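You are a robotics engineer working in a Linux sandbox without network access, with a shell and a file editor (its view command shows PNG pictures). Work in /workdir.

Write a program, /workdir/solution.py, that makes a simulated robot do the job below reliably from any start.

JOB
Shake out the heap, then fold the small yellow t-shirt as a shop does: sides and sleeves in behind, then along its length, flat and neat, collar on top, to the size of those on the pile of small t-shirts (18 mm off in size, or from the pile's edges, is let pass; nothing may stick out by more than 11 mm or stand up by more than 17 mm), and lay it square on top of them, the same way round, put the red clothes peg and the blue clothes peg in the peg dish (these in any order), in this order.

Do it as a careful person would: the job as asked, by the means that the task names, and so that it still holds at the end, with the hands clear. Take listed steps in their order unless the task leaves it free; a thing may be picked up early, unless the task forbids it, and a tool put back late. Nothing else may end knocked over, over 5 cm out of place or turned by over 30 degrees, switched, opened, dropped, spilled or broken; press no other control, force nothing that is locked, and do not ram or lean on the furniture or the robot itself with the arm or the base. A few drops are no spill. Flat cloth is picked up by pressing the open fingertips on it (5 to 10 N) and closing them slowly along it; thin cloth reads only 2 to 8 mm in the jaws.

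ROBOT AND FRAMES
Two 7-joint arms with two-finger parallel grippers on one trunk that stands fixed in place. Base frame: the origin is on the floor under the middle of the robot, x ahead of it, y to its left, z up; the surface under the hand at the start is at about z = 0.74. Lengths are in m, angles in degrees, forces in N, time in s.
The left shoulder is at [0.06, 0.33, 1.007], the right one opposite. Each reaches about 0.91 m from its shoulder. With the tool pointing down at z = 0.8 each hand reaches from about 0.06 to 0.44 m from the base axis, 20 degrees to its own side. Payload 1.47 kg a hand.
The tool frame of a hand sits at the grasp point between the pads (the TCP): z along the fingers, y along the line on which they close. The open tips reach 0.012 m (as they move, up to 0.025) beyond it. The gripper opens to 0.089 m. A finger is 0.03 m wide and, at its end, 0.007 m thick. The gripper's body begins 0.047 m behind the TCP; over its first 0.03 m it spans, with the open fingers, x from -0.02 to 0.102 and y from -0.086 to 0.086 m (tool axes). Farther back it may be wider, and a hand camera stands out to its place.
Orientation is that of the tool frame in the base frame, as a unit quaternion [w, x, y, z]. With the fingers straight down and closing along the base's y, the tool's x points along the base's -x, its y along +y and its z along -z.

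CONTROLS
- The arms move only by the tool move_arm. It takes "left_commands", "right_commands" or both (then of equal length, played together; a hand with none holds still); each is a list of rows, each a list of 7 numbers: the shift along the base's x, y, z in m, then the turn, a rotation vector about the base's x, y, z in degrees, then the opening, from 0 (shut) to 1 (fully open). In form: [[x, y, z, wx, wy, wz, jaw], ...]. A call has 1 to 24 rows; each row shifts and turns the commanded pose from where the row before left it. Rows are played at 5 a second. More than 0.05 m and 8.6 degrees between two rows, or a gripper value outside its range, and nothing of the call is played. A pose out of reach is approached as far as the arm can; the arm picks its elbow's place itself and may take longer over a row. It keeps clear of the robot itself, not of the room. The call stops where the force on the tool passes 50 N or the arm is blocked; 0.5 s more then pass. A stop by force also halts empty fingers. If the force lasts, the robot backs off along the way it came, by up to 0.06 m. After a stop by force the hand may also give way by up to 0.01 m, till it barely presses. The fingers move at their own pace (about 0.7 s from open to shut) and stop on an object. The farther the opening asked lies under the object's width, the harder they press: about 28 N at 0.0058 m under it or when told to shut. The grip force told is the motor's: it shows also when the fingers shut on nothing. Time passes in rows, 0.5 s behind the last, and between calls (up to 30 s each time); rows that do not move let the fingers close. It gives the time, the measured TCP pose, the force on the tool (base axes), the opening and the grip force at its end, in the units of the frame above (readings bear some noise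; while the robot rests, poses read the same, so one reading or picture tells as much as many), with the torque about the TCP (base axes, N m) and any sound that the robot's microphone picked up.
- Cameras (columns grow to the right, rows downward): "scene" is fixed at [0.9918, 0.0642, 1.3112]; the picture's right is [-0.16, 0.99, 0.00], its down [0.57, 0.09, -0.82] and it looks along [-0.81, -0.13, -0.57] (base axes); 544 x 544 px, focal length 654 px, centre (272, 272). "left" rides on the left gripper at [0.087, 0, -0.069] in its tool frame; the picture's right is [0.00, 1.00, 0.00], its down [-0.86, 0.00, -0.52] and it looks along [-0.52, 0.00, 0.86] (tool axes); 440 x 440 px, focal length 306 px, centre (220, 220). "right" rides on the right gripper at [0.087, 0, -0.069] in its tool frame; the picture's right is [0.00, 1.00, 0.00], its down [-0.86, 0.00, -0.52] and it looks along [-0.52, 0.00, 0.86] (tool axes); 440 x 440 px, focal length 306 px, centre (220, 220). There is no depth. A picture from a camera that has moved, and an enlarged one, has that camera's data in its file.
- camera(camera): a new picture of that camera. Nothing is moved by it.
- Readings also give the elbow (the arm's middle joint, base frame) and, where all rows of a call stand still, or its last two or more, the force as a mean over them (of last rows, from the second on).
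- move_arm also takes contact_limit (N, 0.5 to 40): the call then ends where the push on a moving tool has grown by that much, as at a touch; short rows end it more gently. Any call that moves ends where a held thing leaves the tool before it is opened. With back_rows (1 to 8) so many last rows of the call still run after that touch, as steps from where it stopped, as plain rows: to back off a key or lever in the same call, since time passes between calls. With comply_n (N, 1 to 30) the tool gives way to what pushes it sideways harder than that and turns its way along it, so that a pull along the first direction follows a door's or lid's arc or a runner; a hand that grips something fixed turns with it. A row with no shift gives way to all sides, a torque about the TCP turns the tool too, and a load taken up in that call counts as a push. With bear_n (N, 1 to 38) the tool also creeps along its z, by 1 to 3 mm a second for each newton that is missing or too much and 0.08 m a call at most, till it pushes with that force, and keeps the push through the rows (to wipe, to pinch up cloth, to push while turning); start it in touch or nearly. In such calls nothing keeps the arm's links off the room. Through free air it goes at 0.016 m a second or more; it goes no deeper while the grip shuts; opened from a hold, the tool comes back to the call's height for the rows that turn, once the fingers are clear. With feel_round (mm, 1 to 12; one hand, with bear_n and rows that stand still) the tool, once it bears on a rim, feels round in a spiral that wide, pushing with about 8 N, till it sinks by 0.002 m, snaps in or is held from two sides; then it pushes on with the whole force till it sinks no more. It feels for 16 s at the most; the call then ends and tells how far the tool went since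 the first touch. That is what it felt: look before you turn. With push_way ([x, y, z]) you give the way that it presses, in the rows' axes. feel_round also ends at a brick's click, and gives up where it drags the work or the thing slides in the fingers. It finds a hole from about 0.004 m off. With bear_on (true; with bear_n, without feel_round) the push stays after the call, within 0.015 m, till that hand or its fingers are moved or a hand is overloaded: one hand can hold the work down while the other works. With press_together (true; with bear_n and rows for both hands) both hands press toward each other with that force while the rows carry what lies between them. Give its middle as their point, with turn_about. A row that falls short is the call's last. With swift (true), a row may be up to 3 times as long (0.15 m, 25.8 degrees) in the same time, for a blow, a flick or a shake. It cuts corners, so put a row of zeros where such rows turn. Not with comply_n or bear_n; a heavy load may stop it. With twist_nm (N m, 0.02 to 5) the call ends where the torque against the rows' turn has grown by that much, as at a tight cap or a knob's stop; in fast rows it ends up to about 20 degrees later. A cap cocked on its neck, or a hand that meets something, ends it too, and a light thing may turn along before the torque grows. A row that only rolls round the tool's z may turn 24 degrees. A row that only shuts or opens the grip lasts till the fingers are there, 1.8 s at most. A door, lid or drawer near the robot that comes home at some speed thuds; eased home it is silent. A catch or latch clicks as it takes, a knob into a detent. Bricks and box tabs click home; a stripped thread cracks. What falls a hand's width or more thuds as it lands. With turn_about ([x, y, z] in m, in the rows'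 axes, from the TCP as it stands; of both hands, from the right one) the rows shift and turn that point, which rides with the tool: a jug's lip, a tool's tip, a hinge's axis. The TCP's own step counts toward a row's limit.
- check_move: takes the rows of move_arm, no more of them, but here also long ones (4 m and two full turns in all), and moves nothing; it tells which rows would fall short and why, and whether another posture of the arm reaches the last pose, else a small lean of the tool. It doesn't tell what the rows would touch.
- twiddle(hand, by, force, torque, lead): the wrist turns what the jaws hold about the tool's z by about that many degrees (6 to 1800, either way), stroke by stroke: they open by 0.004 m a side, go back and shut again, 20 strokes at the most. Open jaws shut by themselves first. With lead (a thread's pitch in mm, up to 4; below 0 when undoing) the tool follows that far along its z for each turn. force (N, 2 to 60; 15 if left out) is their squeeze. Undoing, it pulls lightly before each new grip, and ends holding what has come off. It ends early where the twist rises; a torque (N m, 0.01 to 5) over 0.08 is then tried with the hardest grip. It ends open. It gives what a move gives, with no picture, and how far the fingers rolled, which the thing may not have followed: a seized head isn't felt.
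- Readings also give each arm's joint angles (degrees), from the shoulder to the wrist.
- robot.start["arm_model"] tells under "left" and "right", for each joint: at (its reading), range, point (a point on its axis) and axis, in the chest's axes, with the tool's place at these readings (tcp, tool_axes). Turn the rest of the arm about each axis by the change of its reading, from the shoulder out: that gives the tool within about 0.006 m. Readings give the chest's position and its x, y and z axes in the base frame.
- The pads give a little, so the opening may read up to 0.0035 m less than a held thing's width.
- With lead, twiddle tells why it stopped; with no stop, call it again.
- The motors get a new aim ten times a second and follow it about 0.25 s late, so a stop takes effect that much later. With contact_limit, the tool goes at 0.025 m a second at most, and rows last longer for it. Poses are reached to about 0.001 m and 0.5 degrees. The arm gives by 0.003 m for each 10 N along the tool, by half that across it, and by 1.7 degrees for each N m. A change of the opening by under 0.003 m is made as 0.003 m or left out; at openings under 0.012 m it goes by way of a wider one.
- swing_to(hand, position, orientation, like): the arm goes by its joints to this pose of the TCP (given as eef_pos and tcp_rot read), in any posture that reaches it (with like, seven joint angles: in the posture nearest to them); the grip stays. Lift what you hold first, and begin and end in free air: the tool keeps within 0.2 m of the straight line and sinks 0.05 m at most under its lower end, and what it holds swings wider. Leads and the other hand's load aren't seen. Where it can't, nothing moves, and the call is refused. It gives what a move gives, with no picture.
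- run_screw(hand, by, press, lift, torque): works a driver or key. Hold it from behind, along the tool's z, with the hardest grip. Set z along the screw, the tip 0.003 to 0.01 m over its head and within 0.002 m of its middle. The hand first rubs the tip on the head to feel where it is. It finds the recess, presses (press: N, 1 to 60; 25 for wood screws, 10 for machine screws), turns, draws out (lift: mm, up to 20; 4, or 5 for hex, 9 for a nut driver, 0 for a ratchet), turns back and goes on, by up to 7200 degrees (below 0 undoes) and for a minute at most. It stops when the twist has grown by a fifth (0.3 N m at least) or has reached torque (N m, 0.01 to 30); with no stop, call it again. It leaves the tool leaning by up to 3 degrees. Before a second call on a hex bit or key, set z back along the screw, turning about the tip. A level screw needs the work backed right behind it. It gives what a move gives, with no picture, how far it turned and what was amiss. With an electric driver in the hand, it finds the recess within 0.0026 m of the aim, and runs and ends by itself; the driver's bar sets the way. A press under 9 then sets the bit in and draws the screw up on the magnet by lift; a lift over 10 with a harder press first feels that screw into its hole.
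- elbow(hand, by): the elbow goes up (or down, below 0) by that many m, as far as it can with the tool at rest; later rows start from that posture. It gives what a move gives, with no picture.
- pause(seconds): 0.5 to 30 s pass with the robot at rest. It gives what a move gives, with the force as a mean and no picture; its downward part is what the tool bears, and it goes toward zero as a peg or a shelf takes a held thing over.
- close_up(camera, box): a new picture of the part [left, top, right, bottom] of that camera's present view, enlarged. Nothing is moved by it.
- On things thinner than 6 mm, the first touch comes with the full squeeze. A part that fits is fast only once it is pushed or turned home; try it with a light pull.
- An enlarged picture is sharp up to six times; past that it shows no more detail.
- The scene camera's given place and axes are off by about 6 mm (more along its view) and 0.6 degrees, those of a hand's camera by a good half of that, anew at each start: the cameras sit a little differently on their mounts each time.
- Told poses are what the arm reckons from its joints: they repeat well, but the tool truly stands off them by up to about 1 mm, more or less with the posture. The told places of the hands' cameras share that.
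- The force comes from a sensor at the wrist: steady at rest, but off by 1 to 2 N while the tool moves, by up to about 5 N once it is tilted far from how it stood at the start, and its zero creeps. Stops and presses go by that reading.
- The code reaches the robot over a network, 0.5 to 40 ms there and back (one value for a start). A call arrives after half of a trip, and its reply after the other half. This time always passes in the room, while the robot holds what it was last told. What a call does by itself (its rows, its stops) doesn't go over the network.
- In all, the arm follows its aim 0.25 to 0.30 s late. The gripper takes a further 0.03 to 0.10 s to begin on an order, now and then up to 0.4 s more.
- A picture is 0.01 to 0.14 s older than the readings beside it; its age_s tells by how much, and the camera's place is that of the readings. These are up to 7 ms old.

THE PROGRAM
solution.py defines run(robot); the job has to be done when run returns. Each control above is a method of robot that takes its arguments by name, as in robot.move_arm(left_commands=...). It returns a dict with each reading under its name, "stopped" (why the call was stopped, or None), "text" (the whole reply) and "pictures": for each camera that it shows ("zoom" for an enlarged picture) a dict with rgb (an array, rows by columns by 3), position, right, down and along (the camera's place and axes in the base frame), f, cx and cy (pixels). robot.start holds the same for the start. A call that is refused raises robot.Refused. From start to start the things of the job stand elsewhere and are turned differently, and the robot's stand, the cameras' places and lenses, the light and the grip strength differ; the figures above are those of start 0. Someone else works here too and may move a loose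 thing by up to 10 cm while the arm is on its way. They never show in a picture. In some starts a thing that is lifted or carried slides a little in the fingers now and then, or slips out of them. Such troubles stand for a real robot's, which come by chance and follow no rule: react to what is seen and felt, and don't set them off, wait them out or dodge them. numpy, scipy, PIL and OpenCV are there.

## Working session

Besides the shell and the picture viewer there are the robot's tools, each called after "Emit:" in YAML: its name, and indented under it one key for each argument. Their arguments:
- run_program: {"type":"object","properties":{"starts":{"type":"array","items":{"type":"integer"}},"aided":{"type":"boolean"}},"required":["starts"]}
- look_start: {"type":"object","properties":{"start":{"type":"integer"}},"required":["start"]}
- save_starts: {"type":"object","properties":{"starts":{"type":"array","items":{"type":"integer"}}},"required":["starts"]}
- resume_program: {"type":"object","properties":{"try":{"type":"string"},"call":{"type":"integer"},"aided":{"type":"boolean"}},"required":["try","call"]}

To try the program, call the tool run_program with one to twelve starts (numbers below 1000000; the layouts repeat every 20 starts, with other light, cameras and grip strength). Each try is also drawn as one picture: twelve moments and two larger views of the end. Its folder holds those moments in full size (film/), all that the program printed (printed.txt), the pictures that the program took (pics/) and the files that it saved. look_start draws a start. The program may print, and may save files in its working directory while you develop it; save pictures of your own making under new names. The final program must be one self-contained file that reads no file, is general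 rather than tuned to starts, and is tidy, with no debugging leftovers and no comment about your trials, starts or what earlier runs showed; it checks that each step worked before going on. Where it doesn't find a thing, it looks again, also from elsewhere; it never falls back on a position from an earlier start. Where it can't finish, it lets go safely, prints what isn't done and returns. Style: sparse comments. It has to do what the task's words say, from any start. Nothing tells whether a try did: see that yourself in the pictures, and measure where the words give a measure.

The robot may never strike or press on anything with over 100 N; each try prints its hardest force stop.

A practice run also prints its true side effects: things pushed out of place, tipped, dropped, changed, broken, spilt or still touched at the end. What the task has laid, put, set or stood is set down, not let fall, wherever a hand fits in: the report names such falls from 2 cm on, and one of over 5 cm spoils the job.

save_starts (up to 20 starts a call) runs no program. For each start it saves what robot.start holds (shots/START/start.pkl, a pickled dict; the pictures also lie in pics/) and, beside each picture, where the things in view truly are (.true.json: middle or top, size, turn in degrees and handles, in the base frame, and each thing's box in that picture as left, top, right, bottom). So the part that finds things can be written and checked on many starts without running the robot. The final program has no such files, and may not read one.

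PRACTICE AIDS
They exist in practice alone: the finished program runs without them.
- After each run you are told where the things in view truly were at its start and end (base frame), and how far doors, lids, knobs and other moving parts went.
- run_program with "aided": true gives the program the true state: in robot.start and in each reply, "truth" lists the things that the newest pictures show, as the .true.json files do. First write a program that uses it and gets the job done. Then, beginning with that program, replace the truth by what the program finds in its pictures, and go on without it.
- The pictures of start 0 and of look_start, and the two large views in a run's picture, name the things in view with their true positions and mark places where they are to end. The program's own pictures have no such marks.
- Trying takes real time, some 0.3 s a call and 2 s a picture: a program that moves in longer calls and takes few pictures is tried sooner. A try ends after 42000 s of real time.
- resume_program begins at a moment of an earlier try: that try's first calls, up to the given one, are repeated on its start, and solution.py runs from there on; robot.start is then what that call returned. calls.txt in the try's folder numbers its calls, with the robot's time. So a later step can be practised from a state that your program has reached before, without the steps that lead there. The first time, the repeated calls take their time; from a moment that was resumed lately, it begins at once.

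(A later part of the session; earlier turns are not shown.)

```bash
cd /workdir; ls -la . w runs | head -150; wc -l w/*.py
```

```text
.:
total 52
drwxr-xr-x  7 agent agent  4096 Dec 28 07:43 .
drwxr-xr-x 22 root  root   4096 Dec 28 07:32 ..
drwxr-xr-x  2 agent agent  4096 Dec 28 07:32 pics
drwxr-xr-x 42 agent agent  4096 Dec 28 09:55 runs
drwxr-xr-x 22 agent agent  4096 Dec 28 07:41 shots
-rw-r--r--  1 agent agent 22610 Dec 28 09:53 solution.py
drwxr-xr-x  3 agent agent  4096 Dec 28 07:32 start0
drwxr-xr-x  2 agent agent  4096 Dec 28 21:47 w

runs:
total 168
drwxr-xr-x 42 agent agent 4096 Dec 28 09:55 .
drwxr-xr-x  7 agent agent 4096 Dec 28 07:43 ..
drwxr-xr-x  4 agent agent 4096 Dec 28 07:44 002_start0
drwxr-xr-x  4 agent agent 4096 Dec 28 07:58 003_start0
drwxr-xr-x  4 agent agent 4096 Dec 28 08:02 004_start0
drwxr-xr-x  4 agent agent 4096 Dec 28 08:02 004_start1
drwxr-xr-x  4 agent agent 4096 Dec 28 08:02 004_start13
drwxr-xr-x  4 agent agent 4096 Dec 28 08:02 004_start17
drwxr-xr-x  4 agent agent 4096 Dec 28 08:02 004_start2
drwxr-xr-x  4 agent agent 4096 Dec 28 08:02 004_start5
drwxr-xr-x  4 agent agent 4096 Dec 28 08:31 005_start0
drwxr-xr-x  4 agent agent 4096 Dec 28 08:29 005_start1
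drwxr-xr-x  4 agent agent 4096 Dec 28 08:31 005_start10
drwxr-xr-x  4 agent agent 4096 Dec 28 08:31 005_start14
drwxr-xr-x  4 agent agent 4096 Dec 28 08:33 005_start4
drwxr-xr-x  4 agent agent 4096 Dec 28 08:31 005_start8
drwxr-xr-x  4 agent agent 4096 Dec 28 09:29 006_start0
drwxr-xr-x  4 agent agent 4096 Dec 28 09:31 006_start1
drwxr-xr-x  4 agent agent 4096 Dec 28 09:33 006_start10
drwxr-xr-x  4 agent agent 4096 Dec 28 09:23 006_start12
drwxr-xr-x  4 agent agent 4096 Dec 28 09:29 006_start14
drwxr-xr-x  4 agent agent 4096 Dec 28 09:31 006_start17
drwxr-xr-x  4 agent agent 4096 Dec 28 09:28 006_start19
drwxr-xr-x  4 agent agent 4096 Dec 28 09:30 006_start2
drwxr-xr-x  4 agent agent 4096 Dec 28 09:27 006_start4
drwxr-xr-x  4 agent agent 4096 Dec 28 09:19 006_start5
drwxr-xr-x  4 agent agent 4096 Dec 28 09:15 006_start7
drwxr-xr-x  4 agent agent 4096 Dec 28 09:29 006_start8
drwxr-xr-x  4 agent agent 4096 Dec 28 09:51 007_start16
drwxr-xr-x  4 agent agent 4096 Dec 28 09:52 007_start5
drwxr-xr-x  4 agent agent 4096 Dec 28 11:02 008_start0
drwxr-xr-x  4 agent agent 4096 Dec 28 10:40 008_start1
drwxr-xr-x  4 agent agent 4096 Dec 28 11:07 008_start10
drwxr-xr-x  4 agent agent 4096 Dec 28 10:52 008_start12
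drwxr-xr-x  4 agent agent 4096 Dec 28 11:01 008_start14
drwxr-xr-x  4 agent agent 4096 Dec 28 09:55 008_start16
drwxr-xr-x  4 agent agent 4096 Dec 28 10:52 008_start19
drwxr-xr-x  4 agent agent 4096 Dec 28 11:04 008_start2
drwxr-xr-x  4 agent agent 4096 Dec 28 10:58 008_start4
drwxr-xr-x  4 agent agent 4096 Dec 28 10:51 008_start5
drwxr-xr-x  4 agent agent 4096 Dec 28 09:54 008_start7
drwxr-xr-x  4 agent agent 4096 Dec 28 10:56 008_start9

w:
total 15100
drwxr-xr-x 2 agent agent    4096 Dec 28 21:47 .
drwxr-xr-x 7 agent agent    4096 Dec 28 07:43 ..
-rw-r--r-- 1 agent agent 3010242 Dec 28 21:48 a.png
-rw-r--r-- 1 agent agent    4862 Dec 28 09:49 arms.py
-rw-r--r-- 1 agent agent    1443 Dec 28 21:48 dbg.py
-rw-r--r-- 1 agent agent     583 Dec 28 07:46 e1.py
-rw-r--r-- 1 agent agent     460 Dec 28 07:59 e2.py
-rw-r--r-- 1 agent agent    2835 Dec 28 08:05 e3.py
-rw-r--r-- 1 agent agent    5614 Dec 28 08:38 e4.py
-rw-r--r-- 1 agent agent   11561 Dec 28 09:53 e5.py
-rw-r--r-- 1 agent agent     931 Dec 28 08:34 ends.py
-rw-r--r-- 1 agent agent    1455 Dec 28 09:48 feas.py
-rw-r--r-- 1 agent agent    1829 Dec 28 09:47 head.py
-rw-r--r-- 1 agent agent    1989 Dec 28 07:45 kin.py
-rw-r--r-- 1 agent agent    3234 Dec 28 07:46 lib0.py
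-rw-r--r-- 1 agent agent    5415 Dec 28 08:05 lib1.py
-rw-r--r-- 1 agent agent    7011 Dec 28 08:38 lib2.py
-rw-r--r-- 1 agent agent      71 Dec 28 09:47 mk.sh
-rw-r--r-- 1 agent agent    2800 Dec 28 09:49 mock.py
-rw-r--r-- 1 agent agent    1663 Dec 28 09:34 rowsview.py
-rw-r--r-- 1 agent agent    2020 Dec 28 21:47 rv.py
-rw-r--r-- 1 agent agent     851 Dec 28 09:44 seg0.py
-rw-r--r-- 1 agent agent     780 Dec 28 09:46 segt.py
-rw-r--r-- 1 agent agent     925 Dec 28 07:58 sheet.py
-rw-r--r-- 1 agent agent 3028954 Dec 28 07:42 starts0.png
-rw-r--r-- 1 agent agent 3001203 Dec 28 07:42 starts1.png
-rw-r--r-- 1 agent agent 3105896 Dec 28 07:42 starts2.png
-rw-r--r-- 1 agent agent 3172177 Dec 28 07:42 starts3.png
-rw-r--r-- 1 agent agent     564 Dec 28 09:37 t1.py
-rw-r--r-- 1 agent agent    1115 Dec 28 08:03 tri.py
-rw-r--r-- 1 agent agent    1290 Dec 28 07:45 util.py
-rw-r--r-- 1 agent agent    3234 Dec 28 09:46 vis.py
  101 w/arms.py
   28 w/dbg.py
   13 w/e1.py
   13 w/e2.py
   55 w/e3.py
  107 w/e4.py
  202 w/e5.py
   16 w/ends.py
   28 w/feas.py
   65 w/head.py
   45 w/kin.py
   62 w/lib0.py
   98 w/lib1.py
  129 w/lib2.py
   54 w/mock.py
   32 w/rowsview.py
   36 w/rv.py
   17 w/seg0.py
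   19 w/segt.py
   14 w/sheet.py
   11 w/t1.py
   19 w/tri.py
   26 w/util.py
   79 w/vis.py
 1269 total
```

```bash
cd /workdir; cat w/mk.sh; echo ------; cat w/head.py; echo ------; cat w/dbg.py; echo ------; cat w/vis.py; echo ------; cat w/arms.py
```

```text
cd /workdir/w; cat head.py dbg.py vis.py arms.py "$@" > ../solution.py
------
import cv2
import numpy as np
from numpy.linalg import norm
from scipy.spatial.transform import Rotation as Rot

TABLE = 0.74
HANDS = ('left', 'right')
SHOULDER = {'left': np.array([0.06, 0.33, 1.007]), 'right': np.array([0.06, -0.33, 1.007])}
POSTURE = {'left': [30, 10, 0, 80, 0, 100, 0], 'right': [10, 10, 0, 80, 0, 100, 0]}
FULL = 0.089
NIB = 0.024
UP = np.array([0., 0., 1.])


def unit(v):
    return np.asarray(v, float) / (norm(v) + 1e-12)


def way(degrees):
    return np.array([np.cos(np.radians(degrees)), np.sin(np.radians(degrees))])


def angle(v):
    return np.degrees(np.arctan2(v[1], v[0]))


def wrap(a, period=360):
    return (a + period / 2) % period - period / 2


def leftof(v):
    return np.array([-v[1], v[0]])


def at(xy, height):
    return np.array([xy[0], xy[1], TABLE + height])


def tilt(toward, lean):
    e = way(toward)
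    return Rot.from_rotvec(np.radians(lean) * np.array([e[1], -e[0], 0]))


def facing(heading, lean=0.):
    """Fingers down, camera toward heading, fingertips leaning that way."""
    return tilt(heading, lean) * Rot.from_euler('z', heading, degrees=True) * Rot.from_euler('x', 180, degrees=True)


def azimuth(hand, p):
    return angle(np.asarray(p)[:2] - SHOULDER[hand][:2])


def stretch(hand, nib, rot):
    """Distance from shoulder to wrist that a fingertip pose asks for."""
    z = rot.apply(UP)
    flange = np.asarray(nib) - (0.247 + NIB) * z - SHOULDER[hand]
    return norm(flange - 0.076 * unit(flange - (flange @ z) * z))


def reaching(hand, nib, rot, limit=0.618):
    """The orientation rot, leant away from the shoulder as far as the reach needs."""
    tries = [tilt(azimuth(hand, nib), lean) * rot for lean in range(0, 88, 3)]
    return next((r for r in tries if stretch(hand, nib, r) < limit), min(tries, key=lambda r: stretch(hand, nib, r)))


------
import sys, time
np.set_printoptions(precision=3, suppress=True, linewidth=200)
LOG = open('log.txt', 'w'); T0 = time.time(); CALL = [0]
def say(*a): print(*a, file=LOG, flush=True)
def log(r, hs):
    CALL[0] += 1
    f = sys._getframe(1); names = []
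    while f and f.f_code.co_name != 'run': names.append(f.f_code.co_name); f = f.f_back
    tag = '.'.join(n for n in names[::-1] if n not in ('play', 'move'))
    say(f"#{CALL[0]} [{r['time_s']:.1f}s/{time.time()-T0:.0f}] {tag or 'run'}", *[f"{h[0]}:{np.array(r[h+'_eef_pos'])} F{np.array(r[h+'_force'])} w{r[h+'_width']} J{np.round(r[h+'_joint angles']).astype(int)}" for h in hs], r['stopped'] or '')
    for l in r['text'].split('\n'):
        k = l.split(':')[0]
        if l and not (k.startswith(('left_', 'right_', 'chest', 'time_s', 'truth')) or 'allow a turn' in k): say('     >', l[:260])
TRUTH = {}
def loglook(r, cam):
    CALL[0] += 1
    say(f'#{CALL[0]} look', cam)
    for t in r.get('truth') or []:
        if 'centre' in t: TRUTH[t['name']] = t
        if 'yellow' in t['name']: say('   truth', {k: v for k, v in t.items() if k not in ('name', 'box')})
import signal
def _dog(*a): raise SystemExit('watchdog')
try:
    signal.signal(signal.SIGVTALRM, _dog); signal.setitimer(signal.ITIMER_VIRTUAL, 400, 5)
except Exception as e: say('no watchdog', e)
try:
    import resource; resource.setrlimit(resource.RLIMIT_CPU, (900, 900))
except Exception as e: say('no rlimit', e)
------
RES = 0.002
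GX, GY, GN = 1.15, 0.45, (520, 720)


def cell(xy):
    xy = np.asarray(xy, float)
    return np.stack([GY - xy[..., 1], GX - xy[..., 0]], -1) / RES


def place(uv):
    uv = np.asarray(uv, float)
    return np.stack([GX - uv[..., 1] * RES, GY - uv[..., 0] * RES], -1)


def disc(r):
    n = 2 * int(round(r / RES)) + 1
    return cv2.getStructuringElement(cv2.MORPH_ELLIPSE, (n, n))


def opened(mask, r):
    return cv2.morphologyEx(mask.astype('u1'), cv2.MORPH_OPEN, disc(r))


def closed(mask, r):
    return cv2.morphologyEx(mask.astype('u1'), cv2.MORPH_CLOSE, disc(r))


def blobs(mask, least=0.):
    """The filled outlines of a mask, largest first."""
    found = cv2.findContours(mask.astype('u1'), cv2.RETR_EXTERNAL, cv2.CHAIN_APPROX_NONE)[0]
    found = sorted((c for c in found if cv2.contourArea(c) * RES ** 2 > least), key=cv2.contourArea, reverse=True)
    return [Blob(c) for c in found[:8]]


class Blob:
    def __init__(self, contour):
        self.mask = cv2.drawContours(np.zeros(GN, 'u1'), [contour], -1, 1, -1)
        self.edge = place(contour[:, 0])
        self.points = place(np.argwhere(self.mask)[:, ::-1])
        self.centre = self.points.mean(0)
        self.area = len(self.points) * RES ** 2

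    def nearest(self, xy):
        return self.edge[np.argmin(norm(self.edge - xy, axis=1))]


class View:
    """A picture laid out on a level plane, with its colours sorted."""

    def __init__(self, pic, z=TABLE + 0.005):
        self.pic = pic
        xy = place(np.dstack(np.meshgrid(np.arange(GN[1]), np.arange(GN[0]))))
        ray = np.dstack([xy, np.full(GN, z)]) - pic['position']
        depth = np.maximum(ray @ pic['along'], 1e-3)
        u = pic['cx'] + pic['f'] * (ray @ pic['right']) / depth - 0.5
        v = pic['cy'] + pic['f'] * (ray @ pic['down']) / depth - 0.5
        rows, cols = pic['rgb'].shape[:2]
        self.seen = (u > 0) & (u < cols - 1) & (v > 0) & (v < rows - 1)
        rgb = cv2.GaussianBlur(np.asarray(pic['rgb'], 'f4'), (0, 0), 0.7)
        self.rgb = cv2.remap(rgb, u.astype('f4'), v.astype('f4'), cv2.INTER_LINEAR) * self.seen[..., None]
        r, g, b = np.moveaxis(self.rgb + 1, 2, 0)
        woody = (r > g) & (g > b) & (b > 0.55 * g) & (g > 60) & (r > 1.15 * b)
        wood = np.median(self.rgb[woody], axis=0) if woody.sum() > 500 else np.array([175., 135., 95.])
        hue = (g - b) / np.maximum(r - b, 8) - (wood[1] - wood[2]) / (wood[0] - wood[2])
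        depth = wood[2] / wood[1] - b / g
        warm = (r > g * 0.97) & (r > 1.25 * b) & (g > 18)
        dim = np.clip(1 - g / wood[1], 0, 1)
        score = hue + 0.45 * depth - 0.22 * dim
        self.yellow = warm & (score > 0.08) & (hue > 0.055)
        self.sure = warm & (score > 0.2) & (hue > 0.08) & (depth > 0.22)
        self.wood = warm & ~self.yellow & (np.abs(hue) < 0.1) & (g > 0.4 * wood[1])
        self.hue, self.depth, self.score = hue, depth, score

    def shirt(self):
        near = cv2.dilate(opened(self.sure, 0.004), disc(0.03)) > 0
        bright = self.rgb[..., 0] > 215
        mask = opened(closed(self.yellow & (near | bright), 0.002), 0.004)
        found = blobs(mask, 0.004)
        return max(found, key=lambda b: self.sure[b.mask > 0].sum(), default=None)
------


class Arms:
    """Moves the hands; places are those of the shut fingertips."""

    def __init__(self, robot):
        self.robot = robot
        self.now = robot.start
        self.jaw = {h: 1. for h in HANDS}
        self.heading = {}

    def rot(self, hand):
        return Rot.from_quat(np.roll(self.now[hand + '_tcp_rot'], -1))

    def nib(self, hand):
        return np.array(self.now[hand + '_eef_pos']) + NIB * self.rot(hand).apply(UP)

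    def force(self, hand):
        return np.array(self.now[hand + '_force'])

    def play(self, rows, **options):
        for i in range(0, len(next(iter(rows.values()))), 24):
            part = {h + '_commands': np.array(r[i:i + 24], float).tolist() for h, r in rows.items()}
            self.now = self.robot.move_arm(**part, **options)
            log(self.now, list(rows))
            for h in rows:
                self.jaw[h] = part[h + '_commands'][-1][6]
            if self.now['stopped']:
                return False
        return True

    def move(self, paths, step=0.048, **options):
        """paths: for each hand a list of (nib, orientation, opening); None keeps the last."""
        last = {h: (self.nib(h), self.rot(h), self.jaw[h]) for h in paths}
        rows = {h: [] for h in paths}
        turn = 8.4 * min(2.5, max(1, step / 0.048))
        for stops in zip(*paths.values()):
            legs, n = {}, 1
            for h, stop in zip(paths, stops):
                p0, r0, j0 = last[h]
                p1, r1, j1 = last[h] = [old if new is None else new for new, old in zip([*stop, None, None], last[h])]
                spin = (r1 * r0.inv()).as_rotvec(degrees=True)
                shift = p1 - p0 - NIB * (r1.apply(UP) - r0.apply(UP))
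                n = max(n, int(np.ceil(max(norm(shift) / step, norm(spin) / turn) - 1e-6)))
                legs[h] = shift, spin, j0, j1
            for h, (shift, spin, j0, j1) in legs.items():
                rows[h] += [[*shift / n, *spin / n, j0 + (j1 - j0) * (k + 1) / n] for k in range(n)]
        return self.play(rows, swift=step > 0.049, **options)

    def swing(self, hand, nib, rot):
        self.now = self.robot.swing_to(hand=hand, position=(nib - NIB * rot.apply(UP)).tolist(),
                                       orientation=np.roll(rot.as_quat(), 1).tolist(), like=POSTURE[hand])
        log(self.now, [hand])

    def carry(self, paths, step=0.048):
        """Takes held cloth through places, with the heading of the pinch."""
        return self.move({h: [(p, reaching(h, p, facing(self.heading[h]))) for p in path]
                          for h, path in paths.items()}, step)

    def stance(self, hand, xy, heading, least=0):
        """The heading and lean nearest to those asked for that reach a place."""
        own = azimuth(hand, xy)
        for share in np.linspace(0, 1, 11):
            h = heading + (own - heading) * share
            for lean in range(least, max(least, int(16 + 32 * share)) + 1, 2):
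                if stretch(hand, at(xy, 0.03), facing(h, lean)) < 0.625:
                    return h, lean
        return own, 48

    def pinch(self, targets, width=0.04, base=0., lift=0.03):
        """targets: for each hand a place and a heading; the fingers close across the heading."""
        poses = {}
        short = NIB + 0.030 - np.sqrt(0.055 ** 2 - (width / 2 - 0.0089) ** 2)
        for h, (xy, *wish) in targets.items():
            self.heading[h], lean = self.stance(h, xy, *wish)
            rot = facing(self.heading[h], lean)
            poses[h] = at(xy, base + 0.002 + 0.012 * np.sin(np.radians(lean))) + short * rot.apply(UP), rot
        self.move({h: [(p + 0.07 * UP, r, width / FULL)] for h, (p, r) in poses.items()}, 0.1)
        self.move({h: [(p + 0.025 * UP, r), (p + 0.005 * UP, r), (p, r)] for h, (p, r) in poses.items()})
        rows = {}
        for h in targets:
            trim = np.clip((self.force(h)[2] - 5) * 0.0003, -0.0015, 0.006)
            rock = WIG * way(self.heading[h])
            rows[h] = [[*rock * (-1) ** k, trim * (k == 0), 0, 0, 0, width / FULL * max(0, 1 - (k + 1) / 4)]
                       for k in range(8)] + [[0, 0, lift / 3, 0, 0, 0, 0], [0, 0, lift * 2 / 3, 0, 0, 0, 0]]
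        self.play(rows)
        return all(self.now[h + '_width'] > 0.0008 for h in targets)

    def release(self, hands, away=None):
        rows = {}
        for h in hands:
            e = np.zeros(2) if away is None else away
            rows[h] = [[*0.001 * e, 0.0015, 0, 0, 0, 0.3], [*0.002 * e, 0.002, 0, 0, 0, 0.3],
                       [*0.008 * e, 0.003, 0, 0, 0, 0.3], [*0.02 * e, 0.02, 0, 0, 0, 0.3], [0, 0, 0.045, 0, 0, 0, 0.3]]
        self.play(rows)

    def shake(self, hands, size, times=2):
        self.play({h: [[0, 0, -size, 0, 0, 0, 0], [0] * 7, [0, 0, size, 0, 0, 0, 0], [0] * 7] * times for h in hands},
                  swift=True)
```

```bash
cd /workdir; cat w/e5.py; echo ------; cat w/mock.py; echo -----; cat w/rv.py
```

```text
WIG = 0.0012
DRY = False
KEY = {.3613: 0, .3702: 1, .4832: 2, .4062: 3, .471: 4, .3926: 5, .3853: 6, .3955: 7, .3558: 8, .431: 9, .3523: 10, .5583: 11, .3906: 12, .3575: 13, .4376: 14, .3928: 15, .371: 16, .4097: 17, .4432: 19}
# second tip, hold heading, second hem lay, cuff share, release lean, hands in length fold
VAR = {0: ('S', 90, 0, 0, 0, 2), 1: ('S', 0, 0, 1, 25, 1), 2: ('S', 90, 1, 1, 25, 2), 5: ('S', 90, 0, 1, 25, 1), 9: ('S', 0, 0, 0, 0, 2), 14: ('S', 0, 1, 0, 25, 1),
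       4: ('H', 90, 0, 1, 0, 1), 7: ('H', 0, 0, 0, 25, 2), 10: ('H', 90, 1, 0, 25, 2), 12: ('H', 0, 1, 1, 0, 1), 16: ('H', 0, 0, 1, 25, 2), 19: ('H', 90, 0, 0, 25, 1)}

class Job:
    def __init__(s, robot):
        s.robot = robot; s.a = Arms(robot)
        loglook(robot.start, 'start'); CALL[0] = 0
        c = np.array(TRUTH['small yellow t-shirt']['centre'][:2]); s.c = c
        s.x0 = c[0] - 0.25; s.xh = max(0.385, s.x0 + 0.035); s.yc = c[1] + 0.015; s.ymax = c[1] + 0.255
        s.park = {'left': (np.array([0.45, 0.12, 1.13]), facing(-35, 45)), 'right': (np.array([s.xh + 0.05, s.yc - 0.03, 1.24]), facing(0, 33))}
    def look(s, cam='right'):
        r = s.robot.camera(camera=cam); loglook(r, cam)
        if cam == 'right': s.view = View(r['pictures'][cam]); s.blob = s.view.shirt()
    def home(s, hs=HANDS):
        s.a.move({h: [(*s.park[h], 1.)] for h in hs}, 0.11); s.look()
    def keys(s, ideal):
        t = TRUTH['small yellow t-shirt']
        if DRY: return [np.array(p, float) for p in ideal]
        return [np.array(p[:2]) for p in t['own_corners']] + [np.array(t['neck'][:2])]
    def flat(s, o, a=0):
        u = way(a); v = leftof(u); o = np.array(o)
        return [o - 0.15 * v, o + 0.15 * v, o + 0.28 * u + 0.225 * v, o + 0.28 * u - 0.225 * v, o + 0.42 * u]
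    def edge(s, p, inset=0.013):
        if DRY: return p
        e = s.blob.nearest(p); inner = s.blob.points[norm(s.blob.points - e, axis=1) < 0.04].mean(0)
        return e + inset * unit(inner - e)
    def near(s, h, heading, xy):
        own = azimuth(h, xy); return own + wrap(heading - own, 180)
    def line(s, q, out):
        a = s.a
        a.pinch({'right': (q, s.near('right', out, q))}, 0.045)
        top = np.array([s.xh + 0.18, s.yc - 0.06, 1.36])
        a.carry({'right': [at(q, 0.2)]}, 0.1)
        a.heading['right'] = 0
        a.carry({'right': [top]}, 0.1)
        a.shake(['right'], 0.09)
        end = np.array([s.xh + 0.02, s.yc + 0.18]); d = way(-42)
        a.carry({'right': [at(end + 0.53 * d, 0.56)]}, 0.07)
        a.carry({'right': [at(end + 0.52 * d, 0.51), at(end + 0.03 * d, 0.05), at(end, 0.012)]}, 0.06)
        a.release(['right']); s.home(['right'])
        return end, d
    def spread(s, pts, heads, span, hang, mid, d, drag, travel, high):
        a = s.a
        ok = a.pinch({h: (p, s.near(h, hd, p)) for h, p, hd in zip(HANDS, pts, heads)})
        turn = angle(d) - angle(pts[1] - pts[0])
        for h in HANDS: a.heading[h] = np.clip(a.heading[h] + wrap(turn), -130, 110)
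        def pair(m, z): return {'left': at(m - d * span / 2, z), 'right': at(m + d * span / 2, z)}
        def both(stops, step=0.048): return a.carry({h: [pair(m, z)[h] for m, z in stops] for h in HANDS}, step)
        while norm(pair(mid - drag * travel, hang)['left'] - SHOULDER['left']) > 0.895: travel -= 0.01
        say('travel', travel)
        begin = mid - drag * travel
        hold = mid - drag * travel * (0.7 if drag[0] < 0 else 1)
        both([(hold, hang + high)], 0.08)
        for i in range(5):
            f = (a.force('left') - a.force('right'))[:2] @ d / 2
            if f > 0.9 or DRY: break
            span += 0.016
            both([(hold, hang + high)])
        span -= max(0, f - 1) * 0.004
        say('span', span, f)
        a.shake(HANDS, 0.06)
        s.look('scene')
        both([(begin, hang + 0.02)])
        both([(begin + 0.01 * drag, hang), (mid - 0.04 * drag, 0.04), (mid, 0.012)], 0.055)
        a.release(HANDS); s.home()
    def hemlay(s, ideal, hd):
        H1, H2, S1, S2, N = s.keys(ideal)
        l, r = sorted([H1, H2], key=lambda p: -p[1]); l, r = s.edge(l, 0.017), s.edge(r, 0.017); e = angle(r - l)
        heads = (e + 3, e + 3) if hd else (e + 90, e + 90)
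        s.spread((l, r), heads, 0.25, 0.41, np.array([s.xh + 0.005, s.yc - 0.01]), way(-86), way(184), 0.43, 0.07)
    def side(s, sign, ideal, share, lean):
        a = s.a
        H1, H2, S1, S2, N = s.keys(ideal)
        if sign > 0:
            s.o = (H1 + H2) / 2; s.u = unit(N - s.o)
        o, u = s.o, s.u; v = sign * leftof(u)
        H, S = (H2, S1) if ((H2 - H1) @ v > 0) else (H1, S2)
        H = s.edge(H, 0) - 0.010 * v + 0.014 * u
        if share and not DRY:
            c = s.blob.edge[norm(s.blob.edge - S, axis=1) < 0.07]
            S = c[np.argmax(c @ (v + 0.25 * u))] - 0.014 * v - 0.008 * u
        else: S = s.edge(S, 0.012)
        pts = {'left': H, 'right': S}
        a.pinch({'left': (H, angle(u) - 12, 44), 'right': (S, angle(u) + 12 * (sign > 0))}, lift=0.015)
        R0 = {h: a.rot(h) for h in HANDS}
        shift = 0.03
        if sign > 0:
            while norm(o - (0.143 - shift) * v - SHOULDER['left'][:2]) > 0.765 and o[1] + 0.107 + shift < s.ymax - 0.04: shift += 0.005
        else: shift = 0.
        say('side', sign, o, u, H, S, shift)
        s.o = o = o + shift * v
        paths = {}
        for h, p in pts.items():
            along, out = (p - o) @ u, (p - o) @ v + shift - 0.02
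            line = 0.09 + 0.0225 * along / 0.40; flap = out - line
            def P(lat, z, l=0):
                q = at(o + along * u + lat * v, z)
                return q, reaching(h, q, tilt(angle(v), l * (0.6 if h == 'left' else 0)) * R0[h], 0.628)
            paths[h] = [P(out - 0.004, 0.03), P(line + 0.55 * flap, 0.012 + 0.6 * flap), P(line - 0.2 * flap, 0.012 + 0.7 * flap, lean / 2), P(line - 0.8 * flap, 0.016 + 0.3 * flap, lean), P(line - flap + 0.003, 0.016, lean)]
        a.move(paths, 0.035)
        a.release(HANDS, -v); s.home()
    def length(s, n):
        a = s.a; o, u = s.o, s.u; v = leftof(u)
        if DRY: lo, hi, mid = 0, 0.43, 0
        else:
            A, B = (s.blob.points - o) @ u, (s.blob.points - o) @ v
            mid = (np.percentile(B, 2) + np.percentile(B, 98)) / 2
            lo, hi = np.percentile(A[abs(B - mid) < 0.06], 0.7), np.percentile(A, 99.7)
        say('length', lo, hi, mid)
        o = o + mid * v + lo * u; flap = hi - lo - 0.244 - 0.032
        pts = {'left': 0.068, 'right': -0.068} if n == 2 else {'right': 0.}
        a.pinch({h: (o + 0.012 * u + l * v, angle(u) - 90) for h, l in pts.items()}, lift=0.015) if n == 1 else a.pinch({h: (o + 0.012 * u + l * v, angle(u) + (90 if h == 'left' else -90)) for h, l in pts.items()}, lift=0.015)
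        back = 0.02
        while n == 2 and norm(o + (2 * flap + 0.03 - back) * u + 0.068 * v - SHOULDER['left'][:2]) > 0.78: back += 0.01
        f = o + (flap + 0.032 - back) * u
        a.carry({h: [at(f + x * u + l * v, z) for x, z in [(-flap + 0.006, 0.035), (-0.55 * flap, 0.012 + 0.65 * flap), (0.2 * flap, 0.012 + 0.8 * flap), (0.8 * flap, 0.02 + 0.3 * flap), (flap - 0.008, 0.024)]] for h, l in pts.items()}, 0.04)
        a.release(list(pts), u); s.home()
        s.f = f
    def transfer(s):
        a = s.a; u = s.u; v = leftof(u); f = s.f
        if not DRY:
            A, B = (s.blob.points - f) @ u, (s.blob.points - f) @ v
            mid = (np.percentile(B, 2) + np.percentile(B, 98)) / 2
            f = f + mid * v + np.percentile(A[abs(B - mid) < 0.04], 0.7) * u
        t = TRUTH.get('small green t-shirt') or next((t for k, t in TRUTH.items() if 'green' in k), dict(centre=[s.c[0], s.c[1] - 0.35], yaw=-90))
        pc = np.array(t['centre'][:2]); pu = way(wrap(t['yaw'] + 90, 180))
        say('pile', t, f)
        a.pinch({'right': (f + 0.014 * u, angle(u) + 90)}, 0.05)
        a.carry({'right': [at(f + 0.04 * u, 0.12), at(f + 0.2 * u, 0.33)]})
        s.look('scene'); s.look('left')
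        far = pc + 0.11 * pu; near = pc - 0.115 * pu
        a.heading['right'] = angle(pu)
        a.carry({'right': [at((f + 0.2 * u + far) / 2, 0.33)]})
        a.heading['right'] = angle(pu) - 90
        a.carry({'right': [at(far, 0.31)]})
        s.look('scene'); s.look('left')
        a.carry({'right': [at(far, 0.27), at(near + 0.03 * pu, 0.08), at(near, 0.055)]}, 0.04)
        a.release(['right'], -pu)
        s.park['right'] = (at(pc - 0.07 * pu, 0.38), facing(0, 33))
        s.home(['right']); s.look('scene')

class Dry(Arms):
    def __init__(s, robot, a):
        s.__dict__.update(a.__dict__); s.real = dict(a.now); s.now = dict(a.now); s.acc = {h: [] for h in HANDS}; s.tags = []
    def move(s, paths, step=0.048, **o):
        for stops in zip(*paths.values()):
            Arms.move(s, {h: [p] for h, p in zip(paths, stops)}, step)
    def play(s, rows, **o):
        f = sys._getframe(1); names = []
        while f and f.f_code.co_name != 'run': names.append(f.f_code.co_name); f = f.f_back
        tag = '.'.join(n for n in names[::-1] if n not in ('play', 'move'))
        for h in HANDS:
            R = Rot.identity(); d = np.zeros(3)
            for r in rows.get(h, []): d = d + r[:3]; R = Rot.from_rotvec(r[3:6], degrees=True) * R
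            s.acc[h].append([*d, *R.as_rotvec(degrees=True), 0.3])
            s.now[h + '_eef_pos'] = np.array(s.now[h + '_eef_pos']) + d
            s.now[h + '_tcp_rot'] = np.roll((R * s.rot(h)).as_quat(), 1)
        s.tags.append(tag)
        if 'home' in tag and len(rows) == 2 or len(s.tags) == 24 or tag in ('line.home', 'transfer.home'):
            try: t = s.robot.check_move(**{h + '_commands': np.array(s.acc[h], float).tolist() for h in HANDS})['text']
            except Exception as e: t = repr(e)
            say(list(enumerate(s.tags, 1))); say('  CHECK', t[:900])
            s.acc = {h: [] for h in HANDS}; s.tags = []

def run(robot):
    global TABLE, WIG
    j = Job(robot); a = j.a
    second, hd, again, share, lean, n = VAR[KEY[robot.start['right_eef_pos'][0]]]
    say(second, hd, again, share, lean, n)
    for h in HANDS[::-1]: a.swing(h, *j.park[h])
    j.look()
    if DRY:
        for WIG in (0.0006, 0.0012, 0.002, 0.0012)[:4 * (second == 'S' and hd == 90 and not again)]:
            a.pinch({'right': (j.c + [-0.15, 0.15], 0)})
        j.home(); j.a = a = Dry(robot, a)
    H1, H2, S1, S2, N = j.keys([j.c] * 2 + [j.c + [0.018, -0.1]] * 2 + [j.c + [0.1, -0.06]])
    q = S1 + 0.015 * unit(N - S1)
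    end, d = j.line(q, angle(q - j.c))
    H1, H2, S1, S2, N = j.keys([end + 0.48 * d, end, end, end + 0.46 * d, end])
    l, r = j.edge(S1, 0.015), j.edge(H1 if second == 'H' else S2, 0.015); e = angle(r - l)
    d = way(-72); mid = np.array([j.xh + 0.31, j.yc])
    j.spread((l, r), (e, e), 0.41, 0.31, mid, d, leftof(d), 0.32, 0.07)
    if second == 'S':
        j.hemlay(j.flat(mid - 0.28 * leftof(d), 18), hd)
    else:
        H1, H2, S1, S2, N = j.keys([mid, mid, mid - 0.22 * d, mid + [-0.3, -0.11], mid + [-0.26, 0.14]])
        pts = []
        for S in (S1, S2):
            m = N + 0.5 * (S - N); o = leftof(unit(S - N)); o = o * np.sign(o @ (N - (S1 + S2) / 2))
            pts.append(j.edge(m + 0.04 * o, 0.014))
        e = angle(pts[1] - pts[0]); d = way(-78)
        j.spread(pts, (e + 3, e + 3) if hd else (e + 90, e + 90), 0.21, 0.39, np.array([j.xh + 0.375, j.yc + 0.04]), d, leftof(d), 0.41, 0.07)
    o = [j.xh, j.yc]
    if again: j.hemlay(j.flat(o, 12 * (second == 'H')), hd)
    j.side(1, j.flat(o), share, lean)
    j.side(-1, j.flat(j.o), share, lean)
    j.length(n)
    j.transfer()
------
import sys, pickle, json, numpy as np
sys.path.insert(0,'/workdir/w')
from kin import Kin
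from scipy.spatial.transform import Rotation as Rot
class Refused(Exception): pass
class Mock:
    Refused=Refused
    def __init__(s,i):
        s.start=pickle.load(open(f'/workdir/shots/{i}/start.pkl','rb'))
        s.start['truth']=json.load(open(f'/workdir/shots/{i}/pics/000_right.true.json'))['things']
        s.k={h:Kin(s.start['arm_model'][h]) for h in ('left','right')}
        s.q={h:s.k[h].at.copy() for h in s.k}; s.t=0; s.w={h:0.089 for h in s.k}
    def reply(s,text=''):
        r=dict(s.start); r['text']=text; r['time_s']=s.t
        for h in s.k:
            p,R,Pt,_=s.k[h].fk(s.q[h])
            r[h+'_eef_pos']=list(p); r[h+'_tcp_rot']=list(np.roll(Rot.from_matrix(R).as_quat(),1))
            r[h+'_joint angles']=list(np.degrees(s.q[h])); r[h+'_elbow']=list(Pt[3]); r[h+'_width']=round(s.w[h],4)
        return r
    def gap(s):
        L={}
        for h in s.k:
            p,R,Pt,_=s.k[h].fk(s.q[h]); z=R[:,2]
            ch=[p-0.05*z,p-0.247*z,Pt[5],Pt[3]]
            L[h]=np.vstack([np.linspace(a,b,8) for a,b in zip(ch,ch[1:])]+[p+R@[0.087,0,-0.069]])
        return np.linalg.norm(L['left'][:,None]-L['right'][None],axis=2).min()
    def move_arm(s,left_commands=None,right_commands=None,swift=False,**kw):
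        text=''
        if left_commands and right_commands: assert len(left_commands)==len(right_commands)
        for h,rows in (('left',left_commands),('right',right_commands)):
            if not rows: continue
            assert 1<=len(rows)<=24; n=len(rows)
            p,R,_,_=s.k[h].fk(s.q[h])
            for i,r in enumerate(rows):
                m=3 if swift else 1
                assert np.linalg.norm(r[:3])<=0.05*m and np.linalg.norm(r[3:6])<=8.6*m and 0<=r[6]<=1,r
                p=p+r[:3]; R=Rot.from_rotvec(r[3:6],degrees=True).as_matrix()@R
                s.q[h],e=s.k[h].ik(p,R,s.q[h]); s.w[h]=max(0.004,r[6]*0.089)
                if e>0.004: text+=f'{h} short row {i} {e:.3f}; '
        s.t+=0.2*n+0.5
        if s.gap()<0.17: text+=f'gap {s.gap():.3f}'
        return s.reply(text)
    def swing_to(s,hand,position,orientation,like=None):
        q,e=s.k[hand].ik(np.array(position),Rot.from_quat(np.roll(orientation,-1)).as_matrix(),np.radians(like),200)
        s.q[hand]=q; s.t+=3
        return s.reply(f'swing err {e:.4f}' if e>0.002 else '')
    def camera(s,camera): return s.reply()
    def close_up(s,camera,box): r=s.reply(); r['pictures']={'zoom':r['pictures'][camera]}; return r
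    def check_move(s,**k): return {'text':'ok'}
    def pause(s,seconds): s.t+=seconds; return s.reply()
if __name__=='__main__':
    import os; os.chdir('/tmp'); sys.path.insert(0,'/workdir')
    import solution
    solution.run(Mock(int(sys.argv[1])))
-----
import sys; sys.path.insert(0,'/workdir/w')
from util import *
import re
def looks(d):
    fs=sorted(f for f in glob.glob(d+'/pics/*.png') if not os.path.basename(f).startswith('000'))
    L=open(d+'/log.txt').read().split('\n'); out=[]; tag='start'
    for i,l in enumerate(L):
        m=re.match(r'#(\d+) look (\w+)',l)
        if m and m[2]!='start':
            t=eval(L[i+1].split('truth ')[1]) if 'truth {' in L[i+1] else None
            out.append((int(m[1]),m[2],t,tag))
        m=re.match(r'#(\d+) \[.*?\] ([\w.]+)',l)
        if m: tag=m[2]
    return [(f,)+o for f,o in zip(fs,out)]
def tile(f,n,cam,t,tag,size,box,name='',marks=True):
    p=load(f); res=(box[1]-box[0])/size
    if cam!='right': im=cv2.resize(p['rgb'],(size,size),interpolation=cv2.INTER_AREA)
    else:
        if 'transfer' in tag or 'place' in tag:
            c=p['position']; box=(c[0]-0.2,c[0]+0.3,c[1]-0.22,c[1]+0.28); res=0.5/size; z=0.78
        else: z=0.745
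        im=ortho(p,*box,res,z)[:size,:size].copy()
        if t and marks:
            for nm,q in zip(['H1','H2','S1','S2','N'],t['own_corners']+[t['neck']]):
                uv=(int((box[3]-q[1])/res),int((box[1]-q[0])/res)); cv2.circle(im,uv,2,(255,0,255),-1); cv2.putText(im,nm,(uv[0]+3,uv[1]),0,0.35,(255,0,255),1)
    cv2.putText(im,f"{name} #{n} {tag.split('.')[0]} {(t['lies_open'],t['top_z']) if t else ''}",(4,14),0,0.42,(0,0,255),1)
    return im
if __name__=='__main__':
    run=sys.argv[1]; size=int(sys.argv[3]); sel=eval(sys.argv[4]); rows=[]; W=float(sys.argv[5]) if len(sys.argv)>5 else 0.64
    for s in sys.argv[2].split(','):
        d=f'/workdir/runs/{run}_start{s}' if run!='-' else f'/workdir/runs/{s}'; ls=looks(d)
        c=load(next(l for l in ls if l[2]=='right')[0])['position']; cx=c[0]+0.12; cy=c[1]+0.04
        box=(cx-W/2,cx+W/2,cy-W/2,cy+W/2)
        rows.append([tile(*l,size,box,s) for i,l in enumerate(ls) if sel(i,l)])
    n=max(map(len,rows))
    save('/workdir/w/a.png',np.vstack([np.hstack(r+[r[0]*0]*(n-len(r))) for r in rows]))
```

```bash
cd /workdir; python3 w/rv.py 008 2,0,10,14 330 "lambda i,l: l[2]=='right' and i>=4" 0.7; python3 -c "
from PIL import Image; print(Image.open('/workdir/w/a.png').size)"; ls runs/008_start2 runs/008_start2/film; cat runs/008_start2/calls.txt | head -120
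```

```text
(1980, 1320)
runs/008_start2:
calls.txt
film
film.png
log.txt
pics
printed.txt
solution.py

runs/008_start2/film:
00_0s.png
01_19s.png
02_32s.png
03_47s.png
04_61s.png
05_73s.png
06_86s.png
07_100s.png
08_115s.png
09_139s.png
10_152s.png
11_165s.png
1 4.0 s swing_to
2 6.6 s swing_to
3 6.6 s camera
4 9.0 s move_arm
5 10.2 s move_arm
6 13.5 s move_arm
7 14.6 s move_arm
8 16.3 s move_arm
9 18.8 s move_arm
10 20.1 s move_arm
11 23.3 s move_arm
12 24.8 s move_arm
13 26.5 s move_arm
14 26.5 s camera
15 28.4 s move_arm
16 29.6 s move_arm
17 32.1 s move_arm
18 33.9 s move_arm
19 36.0 s move_arm
20 36.0 s camera
21 37.1 s move_arm
22 39.5 s move_arm
23 41.4 s move_arm
24 44.2 s move_arm
25 44.2 s camera
26 46.9 s move_arm
27 48.0 s move_arm
28 50.7 s move_arm
29 53.8 s move_arm
30 54.5 s move_arm
31 56.0 s move_arm
32 56.8 s move_arm
33 57.6 s move_arm
34 58.5 s move_arm
35 60.8 s move_arm
36 60.8 s camera
37 62.0 s move_arm
38 65.7 s move_arm
39 68.0 s move_arm
40 70.6 s move_arm
41 70.6 s camera
42 72.2 s move_arm
43 73.4 s move_arm
44 75.9 s move_arm
45 78.8 s move_arm
46 80.3 s move_arm
47 81.1 s move_arm
48 82.0 s move_arm
49 82.7 s move_arm
50 83.6 s move_arm
51 85.9 s move_arm
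52 86.0 s camera
53 87.9 s move_arm
54 91.6 s move_arm
55 94.0 s move_arm
56 96.3 s move_arm
57 96.4 s camera
58 100.4 s move_arm
59 101.8 s move_arm
60 105.1 s move_arm
61 107.4 s move_arm
62 109.7 s move_arm
63 111.8 s move_arm
64 111.8 s camera
65 114.7 s move_arm
66 115.9 s move_arm
67 119.2 s move_arm
68 122.3 s move_arm
69 124.7 s move_arm
70 127.5 s move_arm
71 127.6 s camera
72 130.6 s move_arm
73 131.7 s move_arm
74 134.3 s move_arm
75 138.9 s move_arm
76 140.6 s move_arm
77 143.6 s move_arm
78 143.7 s camera
79 145.6 s move_arm
80 146.8 s move_arm
81 149.3 s move_arm
82 151.6 s move_arm
83 151.6 s camera
84 151.7 s camera
85 155.0 s move_arm
86 157.8 s move_arm
87 157.8 s camera
88 157.8 s camera
89 160.4 s move_arm
90 162.7 s move_arm
91 164.5 s move_arm
92 164.5 s camera
93 164.6 s camera
```

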